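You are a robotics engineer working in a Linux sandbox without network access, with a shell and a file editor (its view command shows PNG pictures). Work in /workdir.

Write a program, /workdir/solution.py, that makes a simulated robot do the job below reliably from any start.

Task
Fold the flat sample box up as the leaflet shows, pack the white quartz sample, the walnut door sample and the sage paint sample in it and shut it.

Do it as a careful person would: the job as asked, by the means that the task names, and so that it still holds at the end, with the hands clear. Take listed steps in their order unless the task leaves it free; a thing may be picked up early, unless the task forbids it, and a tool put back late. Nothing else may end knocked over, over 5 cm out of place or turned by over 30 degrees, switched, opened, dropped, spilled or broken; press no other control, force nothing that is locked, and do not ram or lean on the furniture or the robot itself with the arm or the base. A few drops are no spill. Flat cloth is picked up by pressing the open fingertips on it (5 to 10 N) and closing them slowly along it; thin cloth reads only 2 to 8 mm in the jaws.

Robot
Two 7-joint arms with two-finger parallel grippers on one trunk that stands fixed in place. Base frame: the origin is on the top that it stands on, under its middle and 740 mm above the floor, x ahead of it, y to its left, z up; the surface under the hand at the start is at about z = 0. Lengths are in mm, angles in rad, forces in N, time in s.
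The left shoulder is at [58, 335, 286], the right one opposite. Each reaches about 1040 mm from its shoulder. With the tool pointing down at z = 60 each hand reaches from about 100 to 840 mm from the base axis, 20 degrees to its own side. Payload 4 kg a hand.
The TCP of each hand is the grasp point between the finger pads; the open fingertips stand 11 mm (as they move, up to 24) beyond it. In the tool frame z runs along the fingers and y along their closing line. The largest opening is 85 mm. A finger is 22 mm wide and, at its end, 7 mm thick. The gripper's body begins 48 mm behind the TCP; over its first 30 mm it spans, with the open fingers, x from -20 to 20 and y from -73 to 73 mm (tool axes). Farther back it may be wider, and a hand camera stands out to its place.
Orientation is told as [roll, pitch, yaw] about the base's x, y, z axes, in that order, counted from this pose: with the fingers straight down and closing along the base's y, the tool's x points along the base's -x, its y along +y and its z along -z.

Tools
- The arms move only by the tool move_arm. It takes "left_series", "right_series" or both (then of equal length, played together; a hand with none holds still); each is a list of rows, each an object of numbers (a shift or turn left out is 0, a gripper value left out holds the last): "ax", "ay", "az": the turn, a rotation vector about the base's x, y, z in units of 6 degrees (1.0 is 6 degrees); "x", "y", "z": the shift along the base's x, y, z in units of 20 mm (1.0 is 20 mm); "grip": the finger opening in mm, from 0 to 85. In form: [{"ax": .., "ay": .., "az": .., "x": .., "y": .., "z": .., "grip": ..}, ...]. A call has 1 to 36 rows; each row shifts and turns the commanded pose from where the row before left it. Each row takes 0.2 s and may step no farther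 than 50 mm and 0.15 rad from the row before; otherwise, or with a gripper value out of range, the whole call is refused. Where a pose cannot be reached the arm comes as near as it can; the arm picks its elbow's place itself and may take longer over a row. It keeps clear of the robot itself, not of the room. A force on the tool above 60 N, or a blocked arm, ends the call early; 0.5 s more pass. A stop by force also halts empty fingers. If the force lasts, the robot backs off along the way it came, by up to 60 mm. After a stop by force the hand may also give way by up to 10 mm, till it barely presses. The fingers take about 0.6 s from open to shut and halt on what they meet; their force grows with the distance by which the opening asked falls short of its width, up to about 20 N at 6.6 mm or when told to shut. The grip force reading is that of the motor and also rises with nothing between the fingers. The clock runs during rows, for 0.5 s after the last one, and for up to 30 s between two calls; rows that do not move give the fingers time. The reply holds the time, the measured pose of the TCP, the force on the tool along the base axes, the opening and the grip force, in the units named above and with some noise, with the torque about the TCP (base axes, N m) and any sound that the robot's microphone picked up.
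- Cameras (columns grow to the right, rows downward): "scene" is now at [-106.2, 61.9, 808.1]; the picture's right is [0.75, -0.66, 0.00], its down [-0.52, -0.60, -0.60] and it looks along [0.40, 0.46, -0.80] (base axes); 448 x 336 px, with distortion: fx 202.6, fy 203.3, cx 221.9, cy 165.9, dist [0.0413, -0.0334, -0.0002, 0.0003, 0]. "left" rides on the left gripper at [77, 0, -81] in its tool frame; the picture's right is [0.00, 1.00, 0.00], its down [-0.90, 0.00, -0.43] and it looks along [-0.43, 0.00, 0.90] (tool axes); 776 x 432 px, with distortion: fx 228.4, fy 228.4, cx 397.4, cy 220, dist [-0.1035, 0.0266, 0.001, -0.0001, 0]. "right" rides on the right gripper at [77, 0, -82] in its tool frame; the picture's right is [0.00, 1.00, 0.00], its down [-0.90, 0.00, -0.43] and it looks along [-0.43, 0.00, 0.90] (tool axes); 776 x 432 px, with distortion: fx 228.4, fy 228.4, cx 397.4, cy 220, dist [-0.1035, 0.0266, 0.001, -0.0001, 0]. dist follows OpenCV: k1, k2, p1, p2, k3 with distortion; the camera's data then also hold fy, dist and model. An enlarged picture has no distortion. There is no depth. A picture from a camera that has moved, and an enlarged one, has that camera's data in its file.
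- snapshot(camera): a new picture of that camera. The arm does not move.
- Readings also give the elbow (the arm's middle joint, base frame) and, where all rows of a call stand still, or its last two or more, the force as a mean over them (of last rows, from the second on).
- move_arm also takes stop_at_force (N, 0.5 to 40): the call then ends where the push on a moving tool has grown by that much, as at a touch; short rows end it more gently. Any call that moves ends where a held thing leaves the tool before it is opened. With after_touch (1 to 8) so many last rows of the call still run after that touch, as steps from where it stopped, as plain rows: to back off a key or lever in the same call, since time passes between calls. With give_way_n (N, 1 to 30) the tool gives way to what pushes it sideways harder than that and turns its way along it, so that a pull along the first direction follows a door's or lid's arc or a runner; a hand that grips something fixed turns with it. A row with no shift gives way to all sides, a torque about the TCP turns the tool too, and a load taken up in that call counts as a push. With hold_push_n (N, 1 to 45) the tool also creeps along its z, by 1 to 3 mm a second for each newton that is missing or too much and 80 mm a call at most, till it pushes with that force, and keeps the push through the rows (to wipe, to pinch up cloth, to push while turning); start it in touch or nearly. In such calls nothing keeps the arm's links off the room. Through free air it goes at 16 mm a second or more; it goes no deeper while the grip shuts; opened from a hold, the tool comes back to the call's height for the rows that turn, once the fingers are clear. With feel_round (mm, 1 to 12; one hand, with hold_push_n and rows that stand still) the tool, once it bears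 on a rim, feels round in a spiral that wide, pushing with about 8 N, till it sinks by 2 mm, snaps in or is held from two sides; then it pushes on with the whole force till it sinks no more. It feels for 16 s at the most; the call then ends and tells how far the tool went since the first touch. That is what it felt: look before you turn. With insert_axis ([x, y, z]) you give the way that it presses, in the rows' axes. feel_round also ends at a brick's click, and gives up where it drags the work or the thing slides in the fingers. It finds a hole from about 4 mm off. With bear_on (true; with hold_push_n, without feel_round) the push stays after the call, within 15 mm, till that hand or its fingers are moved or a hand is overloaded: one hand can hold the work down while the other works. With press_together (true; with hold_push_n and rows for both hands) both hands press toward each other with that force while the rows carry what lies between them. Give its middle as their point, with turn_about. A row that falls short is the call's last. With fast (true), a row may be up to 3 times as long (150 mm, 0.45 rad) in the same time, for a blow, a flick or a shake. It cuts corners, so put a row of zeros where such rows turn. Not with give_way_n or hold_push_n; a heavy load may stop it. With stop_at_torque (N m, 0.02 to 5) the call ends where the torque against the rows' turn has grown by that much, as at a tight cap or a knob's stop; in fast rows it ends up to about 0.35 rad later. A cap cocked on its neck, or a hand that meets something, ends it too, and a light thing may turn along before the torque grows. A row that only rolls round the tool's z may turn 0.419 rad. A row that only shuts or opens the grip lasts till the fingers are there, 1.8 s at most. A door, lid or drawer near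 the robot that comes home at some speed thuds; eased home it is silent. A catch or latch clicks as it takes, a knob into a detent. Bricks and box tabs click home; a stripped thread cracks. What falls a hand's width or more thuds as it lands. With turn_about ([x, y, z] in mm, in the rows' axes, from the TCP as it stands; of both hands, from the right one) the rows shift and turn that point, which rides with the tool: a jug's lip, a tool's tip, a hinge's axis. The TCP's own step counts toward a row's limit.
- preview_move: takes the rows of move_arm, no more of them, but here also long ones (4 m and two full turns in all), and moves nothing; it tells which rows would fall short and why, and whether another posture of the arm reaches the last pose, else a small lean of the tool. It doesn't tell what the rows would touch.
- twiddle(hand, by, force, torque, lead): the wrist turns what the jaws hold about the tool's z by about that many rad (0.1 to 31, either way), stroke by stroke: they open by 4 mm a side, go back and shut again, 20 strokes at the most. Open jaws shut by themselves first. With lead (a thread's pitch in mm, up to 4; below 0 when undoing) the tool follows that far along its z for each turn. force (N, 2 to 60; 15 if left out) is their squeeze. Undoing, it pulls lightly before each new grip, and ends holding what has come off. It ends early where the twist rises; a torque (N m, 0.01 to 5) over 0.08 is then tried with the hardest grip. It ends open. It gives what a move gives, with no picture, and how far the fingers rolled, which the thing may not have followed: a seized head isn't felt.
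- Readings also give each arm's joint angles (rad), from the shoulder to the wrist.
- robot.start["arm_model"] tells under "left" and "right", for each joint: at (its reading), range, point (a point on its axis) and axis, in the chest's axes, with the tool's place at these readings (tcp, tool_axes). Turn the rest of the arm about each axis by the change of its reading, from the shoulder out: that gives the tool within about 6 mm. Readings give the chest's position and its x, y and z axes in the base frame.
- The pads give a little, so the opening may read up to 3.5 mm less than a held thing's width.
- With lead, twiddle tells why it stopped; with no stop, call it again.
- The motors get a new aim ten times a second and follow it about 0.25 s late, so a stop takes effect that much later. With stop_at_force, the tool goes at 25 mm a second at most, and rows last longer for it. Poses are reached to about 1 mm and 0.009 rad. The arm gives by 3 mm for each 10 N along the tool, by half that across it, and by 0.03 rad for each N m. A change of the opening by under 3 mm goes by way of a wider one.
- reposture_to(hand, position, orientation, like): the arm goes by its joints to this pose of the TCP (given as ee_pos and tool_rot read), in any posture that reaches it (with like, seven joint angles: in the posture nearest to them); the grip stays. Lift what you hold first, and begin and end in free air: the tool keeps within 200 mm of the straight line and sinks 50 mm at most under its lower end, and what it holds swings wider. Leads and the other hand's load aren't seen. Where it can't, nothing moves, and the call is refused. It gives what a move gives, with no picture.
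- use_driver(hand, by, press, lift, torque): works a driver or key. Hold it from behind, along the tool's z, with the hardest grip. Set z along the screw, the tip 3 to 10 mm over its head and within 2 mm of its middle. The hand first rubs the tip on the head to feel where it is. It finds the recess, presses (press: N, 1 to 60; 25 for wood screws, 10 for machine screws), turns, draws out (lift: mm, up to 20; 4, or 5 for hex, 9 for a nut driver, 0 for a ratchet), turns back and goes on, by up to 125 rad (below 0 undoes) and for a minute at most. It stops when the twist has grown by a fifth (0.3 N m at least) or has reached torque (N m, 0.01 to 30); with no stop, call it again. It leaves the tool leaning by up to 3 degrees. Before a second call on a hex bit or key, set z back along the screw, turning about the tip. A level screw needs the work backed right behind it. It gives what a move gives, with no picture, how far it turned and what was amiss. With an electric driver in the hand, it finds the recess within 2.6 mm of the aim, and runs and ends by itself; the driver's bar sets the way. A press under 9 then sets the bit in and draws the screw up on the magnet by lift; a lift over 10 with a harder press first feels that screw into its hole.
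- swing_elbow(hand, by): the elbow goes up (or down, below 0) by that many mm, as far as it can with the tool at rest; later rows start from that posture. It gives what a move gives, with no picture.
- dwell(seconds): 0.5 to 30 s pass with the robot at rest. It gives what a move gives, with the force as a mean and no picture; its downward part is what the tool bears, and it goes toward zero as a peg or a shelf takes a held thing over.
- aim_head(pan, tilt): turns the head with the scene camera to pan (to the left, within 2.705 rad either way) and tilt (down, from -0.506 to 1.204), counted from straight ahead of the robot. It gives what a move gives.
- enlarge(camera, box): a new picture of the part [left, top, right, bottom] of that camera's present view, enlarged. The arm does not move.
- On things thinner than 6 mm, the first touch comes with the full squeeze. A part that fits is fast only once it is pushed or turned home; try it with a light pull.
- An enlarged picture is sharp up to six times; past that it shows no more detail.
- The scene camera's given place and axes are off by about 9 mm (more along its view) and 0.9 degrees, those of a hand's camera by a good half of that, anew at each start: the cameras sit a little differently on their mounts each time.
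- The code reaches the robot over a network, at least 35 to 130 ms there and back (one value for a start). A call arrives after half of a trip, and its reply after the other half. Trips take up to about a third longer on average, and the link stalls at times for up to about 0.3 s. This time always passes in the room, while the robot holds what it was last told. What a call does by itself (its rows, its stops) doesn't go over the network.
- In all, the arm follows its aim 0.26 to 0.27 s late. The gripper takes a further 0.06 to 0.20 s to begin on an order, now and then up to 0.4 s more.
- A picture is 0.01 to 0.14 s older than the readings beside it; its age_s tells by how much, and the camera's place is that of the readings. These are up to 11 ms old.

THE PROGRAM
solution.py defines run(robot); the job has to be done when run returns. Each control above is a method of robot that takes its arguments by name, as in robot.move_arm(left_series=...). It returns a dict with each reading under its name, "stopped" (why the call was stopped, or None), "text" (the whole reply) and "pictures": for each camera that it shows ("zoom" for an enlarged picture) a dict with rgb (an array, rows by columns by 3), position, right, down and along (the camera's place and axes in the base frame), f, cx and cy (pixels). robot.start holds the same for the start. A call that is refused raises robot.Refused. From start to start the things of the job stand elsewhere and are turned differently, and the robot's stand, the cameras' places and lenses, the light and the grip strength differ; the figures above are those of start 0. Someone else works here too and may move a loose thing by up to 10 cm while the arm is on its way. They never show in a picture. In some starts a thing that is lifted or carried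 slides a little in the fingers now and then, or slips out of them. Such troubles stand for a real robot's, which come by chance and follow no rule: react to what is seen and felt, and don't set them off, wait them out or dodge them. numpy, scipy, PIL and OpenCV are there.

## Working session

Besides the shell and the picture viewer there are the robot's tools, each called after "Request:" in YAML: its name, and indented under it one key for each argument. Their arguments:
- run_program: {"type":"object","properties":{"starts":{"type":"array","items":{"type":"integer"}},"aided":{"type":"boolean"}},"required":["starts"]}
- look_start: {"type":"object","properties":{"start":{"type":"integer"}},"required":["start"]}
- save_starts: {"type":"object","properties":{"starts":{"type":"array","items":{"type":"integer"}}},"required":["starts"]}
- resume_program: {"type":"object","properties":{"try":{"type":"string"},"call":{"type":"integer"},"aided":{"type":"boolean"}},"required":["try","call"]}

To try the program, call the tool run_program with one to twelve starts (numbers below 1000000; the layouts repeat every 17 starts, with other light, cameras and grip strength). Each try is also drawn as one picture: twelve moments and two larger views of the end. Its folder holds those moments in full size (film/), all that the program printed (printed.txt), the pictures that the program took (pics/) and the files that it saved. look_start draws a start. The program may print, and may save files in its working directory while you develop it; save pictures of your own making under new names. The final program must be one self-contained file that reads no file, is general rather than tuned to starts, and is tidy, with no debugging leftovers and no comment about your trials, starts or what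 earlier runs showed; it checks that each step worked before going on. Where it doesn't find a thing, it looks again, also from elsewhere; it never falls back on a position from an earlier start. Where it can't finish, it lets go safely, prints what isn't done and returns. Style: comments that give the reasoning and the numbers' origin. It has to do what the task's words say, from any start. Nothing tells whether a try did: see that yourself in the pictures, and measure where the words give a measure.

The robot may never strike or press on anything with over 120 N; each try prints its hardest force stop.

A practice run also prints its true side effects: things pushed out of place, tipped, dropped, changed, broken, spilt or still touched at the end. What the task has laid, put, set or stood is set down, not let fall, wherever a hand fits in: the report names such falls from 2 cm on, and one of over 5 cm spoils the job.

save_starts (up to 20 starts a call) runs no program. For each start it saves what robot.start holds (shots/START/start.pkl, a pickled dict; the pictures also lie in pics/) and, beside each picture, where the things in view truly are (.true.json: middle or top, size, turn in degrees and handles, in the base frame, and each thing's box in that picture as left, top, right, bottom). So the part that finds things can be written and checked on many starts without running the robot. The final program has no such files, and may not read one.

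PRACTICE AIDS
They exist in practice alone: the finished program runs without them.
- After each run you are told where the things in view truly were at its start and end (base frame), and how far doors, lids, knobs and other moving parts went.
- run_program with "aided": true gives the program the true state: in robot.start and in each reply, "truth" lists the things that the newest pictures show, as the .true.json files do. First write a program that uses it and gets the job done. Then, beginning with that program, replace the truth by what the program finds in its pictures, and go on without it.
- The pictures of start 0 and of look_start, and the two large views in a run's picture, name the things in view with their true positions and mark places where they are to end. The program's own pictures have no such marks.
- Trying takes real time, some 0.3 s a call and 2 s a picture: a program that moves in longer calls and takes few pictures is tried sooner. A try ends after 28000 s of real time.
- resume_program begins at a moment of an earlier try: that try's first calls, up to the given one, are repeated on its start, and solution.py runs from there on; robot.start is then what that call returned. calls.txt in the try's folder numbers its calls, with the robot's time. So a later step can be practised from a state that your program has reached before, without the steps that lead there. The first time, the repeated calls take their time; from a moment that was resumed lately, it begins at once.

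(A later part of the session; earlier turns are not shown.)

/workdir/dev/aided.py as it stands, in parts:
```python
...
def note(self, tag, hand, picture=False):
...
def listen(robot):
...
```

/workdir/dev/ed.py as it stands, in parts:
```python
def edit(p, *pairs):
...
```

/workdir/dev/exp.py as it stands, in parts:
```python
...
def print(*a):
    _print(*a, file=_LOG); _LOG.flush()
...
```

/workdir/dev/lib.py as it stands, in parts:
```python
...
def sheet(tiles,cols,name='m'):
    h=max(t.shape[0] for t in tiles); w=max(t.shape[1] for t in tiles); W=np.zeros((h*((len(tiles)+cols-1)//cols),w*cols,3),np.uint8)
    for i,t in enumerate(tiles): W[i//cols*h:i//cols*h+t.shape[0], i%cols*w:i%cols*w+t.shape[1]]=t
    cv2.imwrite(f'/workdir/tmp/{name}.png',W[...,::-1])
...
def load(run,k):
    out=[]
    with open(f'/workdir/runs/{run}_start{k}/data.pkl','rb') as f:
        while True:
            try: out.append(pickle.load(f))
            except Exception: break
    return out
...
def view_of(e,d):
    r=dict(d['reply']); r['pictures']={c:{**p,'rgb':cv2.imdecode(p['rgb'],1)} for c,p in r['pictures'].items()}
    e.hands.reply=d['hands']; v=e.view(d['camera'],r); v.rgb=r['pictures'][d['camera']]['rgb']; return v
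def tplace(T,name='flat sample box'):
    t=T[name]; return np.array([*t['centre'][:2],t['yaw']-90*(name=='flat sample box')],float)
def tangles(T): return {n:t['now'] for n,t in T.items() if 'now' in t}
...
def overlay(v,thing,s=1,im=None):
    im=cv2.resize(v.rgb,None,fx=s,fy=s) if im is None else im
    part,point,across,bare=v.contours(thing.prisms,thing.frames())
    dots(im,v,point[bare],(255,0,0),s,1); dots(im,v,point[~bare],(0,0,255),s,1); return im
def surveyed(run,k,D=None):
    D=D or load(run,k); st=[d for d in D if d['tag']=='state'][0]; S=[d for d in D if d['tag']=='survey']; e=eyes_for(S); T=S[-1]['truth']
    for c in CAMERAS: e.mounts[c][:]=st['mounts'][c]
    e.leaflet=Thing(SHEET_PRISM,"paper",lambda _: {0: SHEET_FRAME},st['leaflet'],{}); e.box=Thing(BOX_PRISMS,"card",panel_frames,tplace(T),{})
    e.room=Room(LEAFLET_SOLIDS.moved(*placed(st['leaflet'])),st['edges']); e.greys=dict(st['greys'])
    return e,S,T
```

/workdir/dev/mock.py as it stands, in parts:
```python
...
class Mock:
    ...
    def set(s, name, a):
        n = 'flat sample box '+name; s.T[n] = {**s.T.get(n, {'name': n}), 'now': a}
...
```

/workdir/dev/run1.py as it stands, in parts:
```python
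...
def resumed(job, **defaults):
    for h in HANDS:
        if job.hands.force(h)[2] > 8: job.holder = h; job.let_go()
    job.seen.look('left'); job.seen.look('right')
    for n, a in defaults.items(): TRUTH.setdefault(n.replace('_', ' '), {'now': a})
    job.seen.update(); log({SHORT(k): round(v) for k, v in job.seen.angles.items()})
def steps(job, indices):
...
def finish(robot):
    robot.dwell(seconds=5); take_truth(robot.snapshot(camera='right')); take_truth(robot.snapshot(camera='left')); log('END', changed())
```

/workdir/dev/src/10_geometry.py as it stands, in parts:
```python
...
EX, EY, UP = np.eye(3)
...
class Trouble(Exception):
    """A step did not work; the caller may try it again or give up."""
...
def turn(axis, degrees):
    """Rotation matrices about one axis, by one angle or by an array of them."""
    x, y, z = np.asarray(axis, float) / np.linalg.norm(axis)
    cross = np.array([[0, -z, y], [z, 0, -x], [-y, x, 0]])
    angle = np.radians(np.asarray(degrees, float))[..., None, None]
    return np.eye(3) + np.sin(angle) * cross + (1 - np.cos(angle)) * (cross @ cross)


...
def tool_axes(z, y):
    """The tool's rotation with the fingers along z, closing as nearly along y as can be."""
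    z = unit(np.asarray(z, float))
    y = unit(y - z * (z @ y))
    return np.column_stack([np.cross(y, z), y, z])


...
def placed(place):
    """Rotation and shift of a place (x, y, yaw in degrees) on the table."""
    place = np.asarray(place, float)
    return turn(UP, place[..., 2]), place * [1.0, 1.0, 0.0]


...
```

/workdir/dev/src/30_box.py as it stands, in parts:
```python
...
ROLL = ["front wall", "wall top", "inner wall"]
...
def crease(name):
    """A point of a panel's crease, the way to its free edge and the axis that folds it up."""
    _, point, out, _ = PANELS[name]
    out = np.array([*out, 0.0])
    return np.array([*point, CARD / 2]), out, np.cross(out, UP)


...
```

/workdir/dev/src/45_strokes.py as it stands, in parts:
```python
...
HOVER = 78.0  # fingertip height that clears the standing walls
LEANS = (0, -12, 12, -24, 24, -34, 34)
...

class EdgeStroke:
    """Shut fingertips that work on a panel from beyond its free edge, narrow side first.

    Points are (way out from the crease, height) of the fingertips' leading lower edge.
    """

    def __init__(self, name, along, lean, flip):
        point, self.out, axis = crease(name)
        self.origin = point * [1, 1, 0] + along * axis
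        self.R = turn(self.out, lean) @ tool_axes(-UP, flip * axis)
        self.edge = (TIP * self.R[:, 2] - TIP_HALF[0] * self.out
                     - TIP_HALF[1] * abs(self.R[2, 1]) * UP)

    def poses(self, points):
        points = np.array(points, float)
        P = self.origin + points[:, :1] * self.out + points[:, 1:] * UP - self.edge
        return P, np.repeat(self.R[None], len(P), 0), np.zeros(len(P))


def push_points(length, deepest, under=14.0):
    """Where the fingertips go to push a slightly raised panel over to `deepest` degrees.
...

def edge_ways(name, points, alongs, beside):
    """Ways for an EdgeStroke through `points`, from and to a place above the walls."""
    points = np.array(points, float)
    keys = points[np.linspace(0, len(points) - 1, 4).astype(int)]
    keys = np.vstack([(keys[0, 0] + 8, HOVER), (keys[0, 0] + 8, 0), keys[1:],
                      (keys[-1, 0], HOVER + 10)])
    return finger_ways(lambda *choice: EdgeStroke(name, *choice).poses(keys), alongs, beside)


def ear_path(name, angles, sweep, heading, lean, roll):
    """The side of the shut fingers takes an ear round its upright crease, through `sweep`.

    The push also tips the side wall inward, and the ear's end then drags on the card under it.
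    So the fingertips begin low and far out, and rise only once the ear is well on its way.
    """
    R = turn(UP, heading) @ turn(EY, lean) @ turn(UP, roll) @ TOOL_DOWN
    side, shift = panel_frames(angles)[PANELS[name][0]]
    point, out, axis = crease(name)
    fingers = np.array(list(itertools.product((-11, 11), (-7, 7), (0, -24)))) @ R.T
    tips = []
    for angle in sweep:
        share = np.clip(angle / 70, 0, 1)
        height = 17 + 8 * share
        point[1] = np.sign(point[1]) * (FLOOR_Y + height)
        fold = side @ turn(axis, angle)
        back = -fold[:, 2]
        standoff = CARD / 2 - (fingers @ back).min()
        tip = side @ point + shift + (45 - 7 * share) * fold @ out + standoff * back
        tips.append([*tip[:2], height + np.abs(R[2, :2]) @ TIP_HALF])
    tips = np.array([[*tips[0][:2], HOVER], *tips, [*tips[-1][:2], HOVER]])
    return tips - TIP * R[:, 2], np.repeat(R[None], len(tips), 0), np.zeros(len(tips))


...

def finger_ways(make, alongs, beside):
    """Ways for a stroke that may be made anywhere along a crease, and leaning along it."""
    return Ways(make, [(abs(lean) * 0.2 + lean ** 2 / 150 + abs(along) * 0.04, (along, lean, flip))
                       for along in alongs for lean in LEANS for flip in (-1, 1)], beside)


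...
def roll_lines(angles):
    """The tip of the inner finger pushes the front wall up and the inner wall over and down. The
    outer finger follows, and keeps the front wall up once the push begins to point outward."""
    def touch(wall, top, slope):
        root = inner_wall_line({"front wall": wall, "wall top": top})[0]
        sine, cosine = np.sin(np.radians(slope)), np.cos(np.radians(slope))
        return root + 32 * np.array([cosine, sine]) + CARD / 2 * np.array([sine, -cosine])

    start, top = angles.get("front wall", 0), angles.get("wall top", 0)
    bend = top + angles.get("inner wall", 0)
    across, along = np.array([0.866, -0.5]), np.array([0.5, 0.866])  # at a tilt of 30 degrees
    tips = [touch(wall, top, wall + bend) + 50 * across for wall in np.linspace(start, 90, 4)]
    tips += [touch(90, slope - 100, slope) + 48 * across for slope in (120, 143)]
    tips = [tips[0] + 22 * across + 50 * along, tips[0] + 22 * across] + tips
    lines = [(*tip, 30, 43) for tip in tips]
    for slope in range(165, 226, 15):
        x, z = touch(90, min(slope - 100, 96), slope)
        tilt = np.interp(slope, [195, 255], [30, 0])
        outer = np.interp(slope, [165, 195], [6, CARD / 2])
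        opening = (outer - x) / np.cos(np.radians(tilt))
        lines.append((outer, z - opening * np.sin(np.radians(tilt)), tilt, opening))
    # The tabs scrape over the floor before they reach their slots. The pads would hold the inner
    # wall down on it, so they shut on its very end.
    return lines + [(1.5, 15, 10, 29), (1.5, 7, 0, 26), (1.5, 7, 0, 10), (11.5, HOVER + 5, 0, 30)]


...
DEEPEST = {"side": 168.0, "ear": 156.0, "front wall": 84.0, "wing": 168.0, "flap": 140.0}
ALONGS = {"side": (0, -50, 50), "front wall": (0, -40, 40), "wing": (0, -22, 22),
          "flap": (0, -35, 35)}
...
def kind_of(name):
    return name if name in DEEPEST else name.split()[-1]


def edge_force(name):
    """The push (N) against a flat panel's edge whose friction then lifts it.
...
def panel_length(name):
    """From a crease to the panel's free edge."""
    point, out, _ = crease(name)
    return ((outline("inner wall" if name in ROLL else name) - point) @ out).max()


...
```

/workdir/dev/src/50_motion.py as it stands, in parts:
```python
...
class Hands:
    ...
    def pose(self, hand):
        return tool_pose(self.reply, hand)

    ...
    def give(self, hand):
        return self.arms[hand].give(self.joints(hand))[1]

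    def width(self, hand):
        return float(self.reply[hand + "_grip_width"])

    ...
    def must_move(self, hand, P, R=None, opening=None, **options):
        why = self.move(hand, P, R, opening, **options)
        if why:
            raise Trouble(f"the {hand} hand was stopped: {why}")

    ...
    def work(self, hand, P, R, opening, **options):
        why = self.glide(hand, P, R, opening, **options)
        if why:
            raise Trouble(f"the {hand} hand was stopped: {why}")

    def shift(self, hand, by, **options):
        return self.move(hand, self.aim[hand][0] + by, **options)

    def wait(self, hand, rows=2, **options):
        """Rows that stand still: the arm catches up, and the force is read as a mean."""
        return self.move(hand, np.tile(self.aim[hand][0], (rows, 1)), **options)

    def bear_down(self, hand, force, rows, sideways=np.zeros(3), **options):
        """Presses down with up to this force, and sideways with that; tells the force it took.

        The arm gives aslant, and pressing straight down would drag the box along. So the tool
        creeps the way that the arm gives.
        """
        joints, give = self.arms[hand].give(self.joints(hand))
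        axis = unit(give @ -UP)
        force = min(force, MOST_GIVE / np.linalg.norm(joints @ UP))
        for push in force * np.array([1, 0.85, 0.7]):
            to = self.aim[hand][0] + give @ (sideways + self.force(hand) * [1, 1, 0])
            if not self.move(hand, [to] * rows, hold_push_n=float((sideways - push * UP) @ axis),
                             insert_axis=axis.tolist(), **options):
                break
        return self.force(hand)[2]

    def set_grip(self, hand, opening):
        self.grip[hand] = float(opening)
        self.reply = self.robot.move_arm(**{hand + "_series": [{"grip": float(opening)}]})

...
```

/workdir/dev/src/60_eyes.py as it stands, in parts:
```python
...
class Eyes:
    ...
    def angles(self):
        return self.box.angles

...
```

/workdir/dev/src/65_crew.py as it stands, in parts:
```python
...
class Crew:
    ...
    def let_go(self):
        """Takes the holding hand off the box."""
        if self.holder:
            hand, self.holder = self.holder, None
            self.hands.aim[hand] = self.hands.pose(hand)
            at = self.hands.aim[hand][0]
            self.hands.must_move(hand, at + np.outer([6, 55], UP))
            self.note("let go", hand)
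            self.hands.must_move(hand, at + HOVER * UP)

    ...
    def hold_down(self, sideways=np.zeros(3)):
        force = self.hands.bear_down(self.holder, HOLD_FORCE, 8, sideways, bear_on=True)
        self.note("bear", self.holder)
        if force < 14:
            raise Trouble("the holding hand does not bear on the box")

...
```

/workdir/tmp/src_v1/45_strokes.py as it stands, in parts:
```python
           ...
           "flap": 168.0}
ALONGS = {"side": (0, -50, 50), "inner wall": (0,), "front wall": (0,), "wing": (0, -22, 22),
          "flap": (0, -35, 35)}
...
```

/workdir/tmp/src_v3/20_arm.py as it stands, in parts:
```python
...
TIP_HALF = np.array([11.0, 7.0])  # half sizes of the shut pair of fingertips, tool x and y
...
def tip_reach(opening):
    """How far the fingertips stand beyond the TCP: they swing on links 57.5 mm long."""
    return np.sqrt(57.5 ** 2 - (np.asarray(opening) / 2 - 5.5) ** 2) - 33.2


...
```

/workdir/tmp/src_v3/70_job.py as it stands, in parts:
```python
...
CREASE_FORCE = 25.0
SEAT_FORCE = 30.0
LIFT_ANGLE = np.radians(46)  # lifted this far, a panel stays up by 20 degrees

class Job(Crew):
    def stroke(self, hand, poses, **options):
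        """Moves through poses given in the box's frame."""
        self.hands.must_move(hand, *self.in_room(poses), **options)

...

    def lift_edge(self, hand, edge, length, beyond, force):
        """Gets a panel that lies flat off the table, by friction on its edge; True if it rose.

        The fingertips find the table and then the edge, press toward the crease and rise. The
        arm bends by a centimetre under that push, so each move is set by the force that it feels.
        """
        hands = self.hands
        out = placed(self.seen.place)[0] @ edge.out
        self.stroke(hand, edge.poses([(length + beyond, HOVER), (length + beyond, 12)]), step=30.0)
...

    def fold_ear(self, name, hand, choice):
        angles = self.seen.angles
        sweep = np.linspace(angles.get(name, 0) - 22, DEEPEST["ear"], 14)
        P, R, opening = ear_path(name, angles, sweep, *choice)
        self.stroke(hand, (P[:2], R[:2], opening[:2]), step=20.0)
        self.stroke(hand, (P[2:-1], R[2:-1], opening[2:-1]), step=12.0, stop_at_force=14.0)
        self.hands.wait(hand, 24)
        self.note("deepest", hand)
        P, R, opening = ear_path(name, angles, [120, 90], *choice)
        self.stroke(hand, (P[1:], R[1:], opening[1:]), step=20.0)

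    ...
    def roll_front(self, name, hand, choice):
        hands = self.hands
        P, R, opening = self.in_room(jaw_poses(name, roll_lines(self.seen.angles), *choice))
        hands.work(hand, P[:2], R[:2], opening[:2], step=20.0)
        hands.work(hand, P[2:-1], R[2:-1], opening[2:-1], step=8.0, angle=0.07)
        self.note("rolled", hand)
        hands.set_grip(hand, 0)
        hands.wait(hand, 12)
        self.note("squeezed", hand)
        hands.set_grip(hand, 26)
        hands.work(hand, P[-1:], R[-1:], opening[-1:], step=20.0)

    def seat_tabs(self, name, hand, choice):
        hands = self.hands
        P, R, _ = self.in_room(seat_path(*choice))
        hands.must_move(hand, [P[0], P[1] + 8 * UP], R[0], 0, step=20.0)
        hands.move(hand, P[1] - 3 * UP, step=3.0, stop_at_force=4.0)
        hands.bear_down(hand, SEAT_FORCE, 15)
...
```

```bash
cd /workdir && cp -r dev/src tmp/src_v4 && cat > tmp/e1.py <<'EOF'
from dev.ed import edit
edit('45_strokes.py',
(('class EdgeStroke:','    def poses(self, points):'),
'''class EdgeStroke:
    """Fingertips that work on a panel from beyond its free edge, narrow side first.

    Points are (way out from the crease, height) of the fingertips' foremost and lowest part.
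    """

    def __init__(self, name, along, lean, flip, opening=0.0, yaw=0.0):
        point, self.out, self.axis = crease(name)
        self.origin, self.opening = point * [1, 1, 0] + along * self.axis, opening
        slant = turn(UP, yaw) @ turn(self.out, lean)
        self.R = slant @ tool_axes(-UP, flip * self.axis)
        tips = tip_reach(opening) * self.R[:, 2]
        self.corners = tips + (np.outer([-1, 1], (opening / 2 + TIP_HALF[1]) * self.axis)
                               - TIP_HALF[0] * self.out) @ slant.T
        self.edge = ((tips @ self.axis) * self.axis + (self.corners @ self.out).min() * self.out
                     + self.corners[:, 2].min() * UP)

'''),
('''np.repeat(self.R[None], len(P), 0), np.zeros(len(P))


def push_points''','''np.repeat(self.R[None], len(P), 0), np.full(len(P), self.opening)


STRIDE_YAW = 6.0


def lifting_stroke(name, along, lean, flip):
    """How the fingertips begin to lift a flat panel. For the long front flap they stand apart, on
    either side of the gap between its tabs, and the one that the lean will raise is in front."""
    if name in ROLL:
        return EdgeStroke(name, along, -lean / 8, flip, 36.0, STRIDE_YAW * np.sign(lean))
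    return EdgeStroke(name, along, lean, flip)


def push_points'''),
(('def edge_ways(','def ear_path('),
'''def edge_ways(name, points, alongs, beside):
    """Ways to lift a flat panel and push it through `points`, from and to above the walls."""
    points = np.array(points, float)
    keys = points[np.linspace(0, len(points) - 1, 4).astype(int)]
    landing = [(keys[0, 0] + 8, HOVER), (keys[0, 0] + 8, 0)]
    keys = np.vstack([keys[1:], (keys[-1, 0], HOVER + 10)])

    def make(*choice):
        return map(np.concatenate, zip(lifting_stroke(name, *choice).poses(landing),
                                       EdgeStroke(name, *choice).poses(keys)))

    return finger_ways(make, alongs, beside, (-12, 12) if name in ROLL else LEANS)


'''),
('def finger_ways(make, alongs, beside):','def finger_ways(make, alongs, beside, leans=LEANS):'),
('for along in alongs for lean in LEANS for flip in (-1, 1)], beside)','for along in alongs for lean in leans for flip in (-1, 1)], beside)'),
('"front wall": (0, -40, 40), "wing"','"front wall": (0,), "wing"'),
('''[(1.5, 15, 10, 29), (1.5, 7, 0, 26), (1.5, 7, 0, 10), (11.5, HOVER + 5, 0, 30)]''','''[(1.5, 15, 10, 30), (1.5, 6, 0, 30), (11.5, HOVER + 5, 0, 30)]'''),
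)
edit('70_job.py',
(('    def lift_edge(','    def fold_ear('),
'''    def lift_edge(self, name, hand, choice):
        """Gets a panel that lies flat off the table, by friction on its edge; tells how far it rose.

        The fingertips find the table and then the edge, press toward the crease and rise. The
        arm bends by a centimetre under that push, so each move is set by the force that it feels.
        """
        hands, edge = self.hands, lifting_stroke(name, *choice)
        length, force, turned = panel_length(name), edge_force(name), placed(self.seen.place)[0]
        out = turned @ edge.out
        self.stroke(hand, edge.poses([(length + 18, HOVER), (length + 18, 12)]), step=30.0)
        if not hands.shift(hand, -18 * UP, step=3.0, stop_at_force=3.0):
            raise Trouble("the fingertips did not find the table")
        hands.shift(hand, -7 * out, step=9.0)
        if not hands.shift(hand, -30 * out, step=3.0, stop_at_force=min(6.0, 0.7 * force)):
            return 0.0
        self.note("edge", hand)
        start = to = hands.pose(hand)[0]
        stride, wanted, risen, second = max(9.0, length / 11), -force * out + UP, 0.0, edge.opening
        for _ in range(16):
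            aim = hands.aim[hand][0]
            by = to - hands.pose(hand)[0] + hands.give(hand) @ (wanted + hands.force(hand))
            hands.must_move(hand, [aim + by / 2] + [aim + by] * 3)
            self.note("lift", hand)
            if second and (hands.pose(hand)[0] - start)[2] > 12:
                start, second = start + self.change_fingers(hand, edge, choice[1]), False
                force *= 0.7
                self.note("changed", hand)
            at, felt = hands.pose(hand)[0], hands.force(hand)
            height, inward = (at - start)[2], (start - at) @ out
            if height < 4 and inward > 12 or hands.force(self.holder)[2] < 10:
                raise Trouble("the box slides away under the holding hand")
            angle = np.arcsin(np.clip(height / length, 0, 0.9))
            radial = np.cos(angle) * out + np.sin(angle) * UP
            push = felt @ radial
            if height > 4 and (np.linalg.norm(felt) < min(1.8, force / 4) or inward > 0.45 * length):
                break
            risen = np.degrees(angle)
            if risen > LIFT_ANGLE:
                break
            ahead = angle + (stride if height > 4 else 4 if push > 0.75 * force else 0) / length
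            to = at + length * (np.cos(ahead) * out + np.sin(ahead) * UP - radial)
            wanted = -force * radial + (push * radial - felt if height > 4 else 2 * UP)
        hands.must_move(hand, [at + 3 * radial, start + 16 * out + (height + 4) * UP], step=12.0)
        self.note("released", hand)
        return risen

    def change_fingers(self, hand, edge, lean):
        """Passes a lifted edge from the finger in front to the other; tells how the TCP shifted.

        The first finger has only its corner on the edge, which slips off as the long flap bows.
        The second is put a centimetre lower before it comes forward, so its side takes the edge.
        """
        turned, sign = placed(self.seen.place)[0], int(np.sign(lean))
        P, R = [self.hands.aim[hand][0]], [self.hands.aim[hand][1]]
        first, second = edge.corners[::sign] @ edge.R
        for corner, swing in ((first, turn(turned @ turn(UP, STRIDE_YAW * sign) @ edge.out, lean)),
                              (first, turn(UP, -STRIDE_YAW * sign)), (second, turn(UP, -3 * sign))):
            P.append(P[-1] + (np.eye(3) - swing) @ R[-1] @ corner)
            R.append(swing @ R[-1])
        self.hands.must_move(hand, P[1:] + P[-1:] * 2, np.array(R[1:] + R[-1:] * 2), angle=0.05)
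        return P[-1] - P[0]

    def fold_flat_panel(self, name, hand, choice):
        edge = EdgeStroke(name, *choice)
        length = panel_length(name)
        points = push_points(length, DEEPEST[kind_of(name)])
        # Leaning against the push to come, the holding hand adds its friction to the table's.
        self.hold_down(0.22 * self.hands.force(self.holder)[2] * placed(self.seen.place)[0] @ edge.out)
        # From 35 degrees a panel springs back to 14, and from there on it can be pushed up.
        if (self.seen.angles.get(name, 0) < 14
                and not any(self.lift_edge(name, hand, choice) > 35 for _ in range(2))):
            raise Trouble("its edge slips off the fingertips")
        self.stroke(hand, edge.poses([(points[0][0], 12), points[0]]), step=15.0)
        self.stroke(hand, edge.poses(points), step=7.0)
        self.note("deepest", hand)
        if name == "lid flap":
            self.hands.wait(hand, 24)
            self.note("creased", hand)
        elif name not in ROLL:
            self.hands.bear_down(hand, CREASE_FORCE, 24)
            self.note("creased", hand)
        x, z = points[-1]
        self.stroke(hand, edge.poses([(x + 12, z + 30), (x + 30, HOVER + 30)] if x < 0 else
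                                     [(length, z - 15), (length + 10, HOVER + 10)]), step=20.0)

'''),
('LIFT_ANGLE = np.radians(46)','LIFT_ANGLE = 46.0'),
(('''        self.note("rolled", hand)''','''        hands.work(hand, P[-1:]'''),
'''        self.note("rolled", hand)
        for _ in range(3):
            hands.settle(hand, P[-2])
            self.note("settled", hand)
            hands.set_grip(hand, 0)
            hands.wait(hand, 12)
            self.note("squeezed", hand)
            shut = hands.width(hand) < 13
            hands.set_grip(hand, opening[-1])
            if shut:
                break
'''),
)
edit('50_motion.py',
('''    def bear_down(self''','''    def settle(self, hand, position):
        """Makes up for the arm's give: shifts the aim till the TCP itself is in this position."""
        for _ in range(3):
            short = position - self.pose(hand)[0]
            if np.linalg.norm(short) > 1:
                self.work(hand, np.tile(self.aim[hand][0] + np.clip(short, -6, 6), (3, 1)),
                          np.tile(self.aim[hand][1], (3, 1, 1)), [self.grip[hand]] * 3)

    def bear_down(self'''))
edit('65_crew.py',
('''            at = self.hands.aim[hand][0]
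            self.hands.must_move(hand, at + np.outer([6, 55], UP))''','''            # The arm's sideways strain is taken off first, or it would drag the box along.
            at = self.hands.aim[hand][0] + self.hands.give(hand) @ (self.hands.force(hand) * [1, 1, 0]) * [1, 1, 0]
            self.hands.must_move(hand, at + np.outer([6, 55], UP))'''))
EOF
cat dev/ed.py; PYTHONPATH=. python3 tmp/e1.py && cat > dev/x8.py <<'EOF'

QUIET = set()
def run(robot):
    listen(robot); job = Job(robot); resumed(job)
    steps(job, [8, 9, 10]); finish(robot)
EOF
dev/build.sh dev/truthroom.py dev/aided.py dev/run1.py dev/x8.py; cat dev/x7.py | head -20; cat dev/mockall.sh; awk '$2>=500 && $2<=520' runs/061_start7/calls.txt | tr '\n' ';'; grep -n "== 8" -B2 runs/061_start7/log.txt | head -3 | cut -c1-100
```

```text
def edit(p, *pairs):
    p='/workdir/dev/src/'+p if '/' not in p else p
    s=open(p).read()
    for a,b in pairs:
        if isinstance(a,tuple):
            i=s.index(a[0]); j=s.index(a[1],i) if a[1] else len(s); s=s[:i]+b+s[j:]
        else:
            assert a in s,(p,a); s=s.replace(a,b)
    open(p,'w').write(s)
START = 9
def run(robot):
    listen(robot); job = Job(robot); h = job.hands
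    resumed(job, front_wall=89.5, wall_top=93, inner_wall=86, left_front_ear=89.5, right_front_ear=89.5, left_side=91, right_side=91, left_back_ear=81, right_back_ear=74, back_wall=36, lid=0, lid_flap=79, left_lid_wing=100, right_lid_wing=100)
    job.shut_lid('lid', 'left', (-35, 0, -1))
    job.note('done', 'left', True)
    robot.dwell(seconds=20); job.note('later', 'left', True)
    finish(robot)
PICS = True; QUIET = {'let go', 'lift', 'bear', 'edge', 'released', 'grasped', 'carried'}
#!/bin/bash
# usage: mockall.sh starts...
cd /workdir; cp solution.py tmp/mock_solution.py
printf '%s\n' "$@" | xargs -P2 -I{} sh -c 'python3 dev/mock.py {} 2>&1 | tail -4' 
222 507.6 s move_arm;223 510.6 s move_arm;224 512.3 s reposture_to;225 512.4 s snapshot;226 513.6 s move_arm;227 514.9 s move_arm;228 516.3 s move_arm;229 516.4 s snapshot;230 516.4 s snapshot;231 518.8 s reposture_to;91-  515 pushed r tip=56,-102,34 e=1,-4,1 F=1,-4,2 w=0 oF=1,1,39  ls=92
92-  516 done r tip=56,-117,81 e=1,0,0 F=0,0,0 w=0 oF=2,1,39  
93:== 8 crease front wall
```

```bash
cd /workdir && python3 - <<'EOF'
from dev.ed import edit
edit('70_job.py',('(np.linalg.norm(felt) < min(1.8, force / 4) or inward','(push < min(2, force / 4) or inward'))
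EOF
echo "START = 4" >> dev/x8.py; dev/build.sh dev/truthroom.py dev/aided.py dev/run1.py dev/x8.py
```

```text
(no output)
```

Request:
resume_program:
  try: "061_start4"
  call: 230
  aided: true

```text
start 4: the program ran to its end; ended at 691 s after 84 calls; force stops 0; side effects: none; picture: runs/062_start4/film.png
truly, at the start (base frame, mm): flat sample box middle [317.0, 380.0, 2.0], turned 113.0 degrees; white quartz sample middle [366.0, 665.0, 10.0], turned 52.0 degrees; flat sample box inside top [316.0, 379.0, 3.0], turned 113.0 degrees; walnut door sample middle [523.0, 580.0, 10.0], turned 104.0 degrees; sage paint sample middle [668.0, 421.0, 10.0], turned 148.0 degrees; sample box leaflet middle [493.0, 70.0, 133.0], turned -131.0 degrees; flat sample box right front ear middle [383.0, 536.0, 2.0], turned to -0.0 degrees (shut 90.0, open 0.0); flat sample box front wall middle [430.0, 428.0, 2.0], turned to -0.0 degrees (shut 90.0, open 0.0); flat sample box wall top middle [456.0, 440.0, 2.0], turned to -0.0 degrees (shut 90.0, open 0.0); flat sample box right side middle [271.0, 487.0, 2.0], turned to 0.0 degrees (shut 90.0, open 0.0); flat sample box inner wall middle [482.0, 451.0, 2.0], turned to 0.0 degrees (shut 90.0, open 0.0); flat sample box left back ear middle [252.0, 224.0, 2.0], turned to 0.0 degrees (shut 90.0, open 0.0); flat sample box left side middle [364.0, 272.0, 2.0], turned to 0.0 degrees (shut 90.0, open 0.0); flat sample box left front ear middle [476.0, 321.0, 2.0], turned to -0.0 degrees (shut 90.0, open 0.0); flat sample box right back ear middle [159.0, 439.0, 2.0], turned to 0.0 degrees (shut 90.0, open 0.0); flat sample box back wall middle [205.0, 331.0, 2.0], turned to -0.0 degrees (shut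 90.0, open 0.0)
truly, at the end (base frame, mm): flat sample box middle [290.0, 362.0, 2.0], turned -7.0 degrees; white quartz sample middle [524.0, 774.0, 10.0], turned 52.0 degrees; flat sample box inside top [290.0, 364.0, 3.0], turned -7.0 degrees; walnut door sample middle [523.0, 580.0, 10.0], turned 104.0 degrees; sage paint sample middle [668.0, 421.0, 10.0], turned 148.0 degrees; flat sample box wall top middle [278.0, 269.0, 53.0], turned to 90.3 degrees (shut 90.0, open 0.0); flat sample box front wall middle [278.0, 266.0, 27.0], turned to 89.4 degrees (shut 90.0, open 0.0); flat sample box inner wall middle [279.0, 273.0, 27.0], turned to 88.9 degrees (shut 90.0, open 0.0); flat sample box left side middle [200.0, 373.0, 27.0], turned to 91.5 degrees (shut 90.0, open 0.0); flat sample box right side middle [380.0, 351.0, 27.0], turned to 90.0 degrees (shut 90.0, open 0.0); flat sample box right back ear middle [364.0, 446.0, 27.0], turned to 90.4 degrees (shut 90.0, open 0.0); flat sample box left back ear middle [239.0, 462.0, 26.0], turned to 89.6 degrees (shut 90.0, open 0.0); flat sample box back wall middle [305.0, 483.0, 2.0], turned to -0.0 degrees (shut 90.0, open 0.0); sample box leaflet middle [493.0, 70.0, 133.0], turned -131.0 degrees; flat sample box lid middle [319.0, 599.0, 2.0], turned to 0.0 degrees (shut 90.0, open 0.0); flat sample box left lid wing middle [213.0, 616.0, 2.0], turned to 0.0 degrees (shut 90.0, open 0.0)
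truly, parts that move: flat sample box right front ear turns from 90 (shut) to 0 (open) degrees: -0 at the start, -77.2 to 155.2 on the way, 89.6 at the end; flat sample box front wall turns from 90 (shut) to 0 (open) degrees: -0 at the start, -0 to 90.5 on the way, 89.4 at the end; flat sample box wall top turns from 90 (shut) to 0 (open) degrees: -0 at the start, -0.1 to 97.3 on the way, 90.3 at the end; flat sample box right side turns from 90 (shut) to 0 (open) degrees: 0 at the start, 0 to 160.6 on the way, 90 at the end; flat sample box inner wall turns from 90 (shut) to 0 (open) degrees: 0 at the start, 0 to 109.8 on the way, 88.9 at the end; flat sample box left back ear turns from 90 (shut) to 0 (open) degrees: 0 at the start, -77.4 to 154.8 on the way, 89.6 at the end; flat sample box left side turns from 90 (shut) to 0 (open) degrees: 0 at the start, 0 to 160.7 on the way, 91.5 at the end; flat sample box left front ear turns from 90 (shut) to 0 (open) degrees: -0 at the start, -77.4 to 152.6 on the way, 89.6 at the end
```

```bash
cd /workdir; sed 's/oF=[-0-9,]* //' runs/062_start4/log.txt | cut -c1-140
```

```text
  540 let go r tip=11,-2,34 e=0,0,0 F=-1,-1,2 w=0  lbe=90 lfe=88 ls=92 rbe=90 rfe=90 rs=90 box=[290. 366. -97.]t0
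{'rs': 90, 'ls': 92, 'lbe': 90, 'rfe': 90, 'lfe': 88, 'rbe': 90, 'fw': 0, 'bw': 0, 'wt': 0, 'iw': 0, 'llw': 0}
== 8 crease front wall
   score 65.0
  564 bear l tip=1,0,5 e=0,0,0 F=3,1,40 w=0  
   way right (0, -12, 1)
  578 bear l tip=1,1,4 e=0,0,0 F=-8,2,40 w=0  
  583 edge r tip=220,0,1 e=0,0,0 F=0,1,0 w=36  
  584 lift r tip=217,0,2 e=2,0,-1 F=3,0,0 w=36  
  586 lift r tip=217,0,3 e=5,0,-2 F=7,-1,0 w=36  fw=1 iw=0 wt=0
  587 lift r tip=216,0,8 e=5,1,-3 F=9,1,1 w=36  fw=2 iw=2 wt=2
  588 lift r tip=215,0,18 e=4,1,-2 F=6,0,0 w=36  fw=5 iw=3 wt=4
  592 changed r tip=214,1,13 e=4,0,-2 F=7,1,1 w=36  iw=4
  593 lift r tip=212,1,22 e=3,0,-2 F=7,0,1 w=36  fw=8 iw=6 wt=6
  594 lift r tip=210,1,31 e=3,1,-1 F=4,0,0 w=36  fw=12 iw=7 wt=8
  596 lift r tip=206,1,40 e=3,1,-2 F=6,2,0 w=36  fw=14 iw=10 wt=11
  597 lift r tip=201,1,48 e=3,1,-1 F=6,-1,0 w=35  fw=19 wt=12
  598 lift r tip=196,1,57 e=2,0,-1 F=6,-1,2 w=36  fw=24 iw=11
  600 lift r tip=189,1,65 e=2,0,-1 F=5,0,2 w=36  fw=29
  601 lift r tip=183,1,72 e=2,0,0 F=4,0,1 w=36  fw=34
  603 released r tip=235,1,76 e=1,0,0 F=0,1,1 w=36  fw=11 iw=0 wt=-0
  611 deepest r tip=120,1,93 e=0,1,0 F=2,0,1 w=0  fw=78 iw=6 lfe=89 wt=7 box=[290. 365. -97.]t0
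  613 done r tip=221,1,89 e=0,1,-1 F=0,-1,1 w=0  fw=36 iw=1 lfe=88 wt=1
== 9 roll front wall
   score 53.0
  615 let go l tip=1,-2,45 e=0,0,0 F=-1,0,-1 w=0  
  623 bear l tip=0,0,7 e=0,0,0 F=-1,-1,41 w=0  
   way right (0, 0, -1)
  651 rolled r tip=83,0,9 e=0,0,3 F=0,1,2 w=34  fw=89 iw=54 lfe=90 wt=97
  655 settled r tip=82,0,5 e=0,-1,-3 F=-5,-1,-3 w=34  wt=96
  659 squeezed r tip=92,0,5 e=10,-1,-2 F=19,-4,6 w=10  fw=90 iw=110 wt=70 box=[290. 366. -97.]t0
  662 done r tip=95,0,83 e=1,0,0 F=-1,-1,0 w=30  iw=101 wt=78
== 10 seat front wall
   score 81.0
  663 let go l tip=0,0,48 e=0,0,0 F=0,-1,0 w=0  
   way right (0, 0, -1)
      HEARD 680 heard: click, click
  684 seated r tip=92,-1,53 e=0,0,0 F=-1,0,30 w=0  iw=89 wt=90
  685 done r tip=97,-1,63 e=0,0,0 F=0,0,0 w=0  fw=89 box=[290. 362. -97.]t0
END 
```

```bash
cd /workdir && python3 - <<'EOF'
from dev.ed import edit
edit('45_strokes.py',
('''[(1.5, 15, 10, 30), (1.5, 6, 0, 30), (11.5, HOVER + 5, 0, 30)]''','''[(1.5, 15, 10, 30), (1.5, 6, 0, 30), (1.5, 6, 0, 10), (11.5, HOVER + 5, 0, 30)]'''))
edit('70_job.py',
('hands.work(hand, P[2:-1], R[2:-1], opening[2:-1], step=8.0, angle=0.07)','hands.work(hand, P[2:-3], R[2:-3], opening[2:-3], step=8.0, angle=0.07)'),
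(('''            hands.settle(hand, P[-2])''','''        hands.work(hand, P[-1:]'''),
'''            hands.work(hand, P[-3:-2], R[-3:-2], opening[-3:-2], step=8.0, angle=0.07)
            hands.settle(hand, P[-3])
            self.note("settled", hand)
            hands.work(hand, P[-2:-1] + (hands.aim[hand][0] - P[-3]) * UP, R[-2:-1], opening[-2:-1], step=4.0)
            hands.set_grip(hand, 0)
            hands.wait(hand, 12)
            self.note("squeezed", hand)
            shut = hands.width(hand) < 13
            hands.set_grip(hand, 26)
            if shut:
                break
'''),
('LIFT_ANGLE = 46.0','LIFT_ANGLE = 50.0'),('inward > 0.45 * length','inward > 0.5 * length'),
('''self.lift_edge(name, hand, choice) > 35 for''','''self.lift_edge(name, hand, choice) > 35 + 9 * (name in ROLL) for'''))
EOF
cat > dev/t_trk0.py <<'EOF'
from lib import *
D=load('061',9); e,S,T=surveyed('061',9,D)
L=[d for d in D if d['tag'] not in ('survey','state')]
print(len(L), [(d['step'],d['tag'][:5],d['camera'][0]) for d in L][:30])
tiles=[]
for st in (2,6,8,9,11,13,15,18,19):
    d=[d for d in L if d['step']==st and d['tag'] in('do','carry') and d['camera']!='scene'][-1]
    e.box.place=tplace(d['truth']); e.box.angles=tangles(d['truth']); v=view_of(e,d); im=overlay(v,e.box,1)[:, 90:690]
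    cv2.putText(im,str(st),(5,25),0,1,(255,255,0),2); tiles.append(im)
sheet(tiles,3)
EOF
cd dev && python3 t_trk0.py
```

```text
85 [(0, 'carry', 'l'), (0, 'carry', 'l'), (0, 'look_', 'r'), (0, 'look_', 'l'), (0, 'do', 'l'), (0, 'do', 's'), (1, 'look_', 'l'), (1, 'look_', 'r'), (1, 'do', 'r'), (1, 'do', 's'), (2, 'look_', 'r'), (2, 'slide', 'r'), (2, 'look_', 'r'), (2, 'look_', 'l'), (2, 'do', 'l'), (2, 'do', 's'), (3, 'look_', 'l'), (3, 'do', 'l'), (3, 'do', 's'), (4, 'look_', 'l'), (4, 'do', 'l'), (4, 'do', 's'), (5, 'look_', 'l'), (5, 'do', 'l'), (5, 'do', 's'), (6, 'look_', 'l'), (6, 'look_', 'r'), (6, 'do', 'r'), (6, 'do', 's'), (7, 'look_', 'l')]
```

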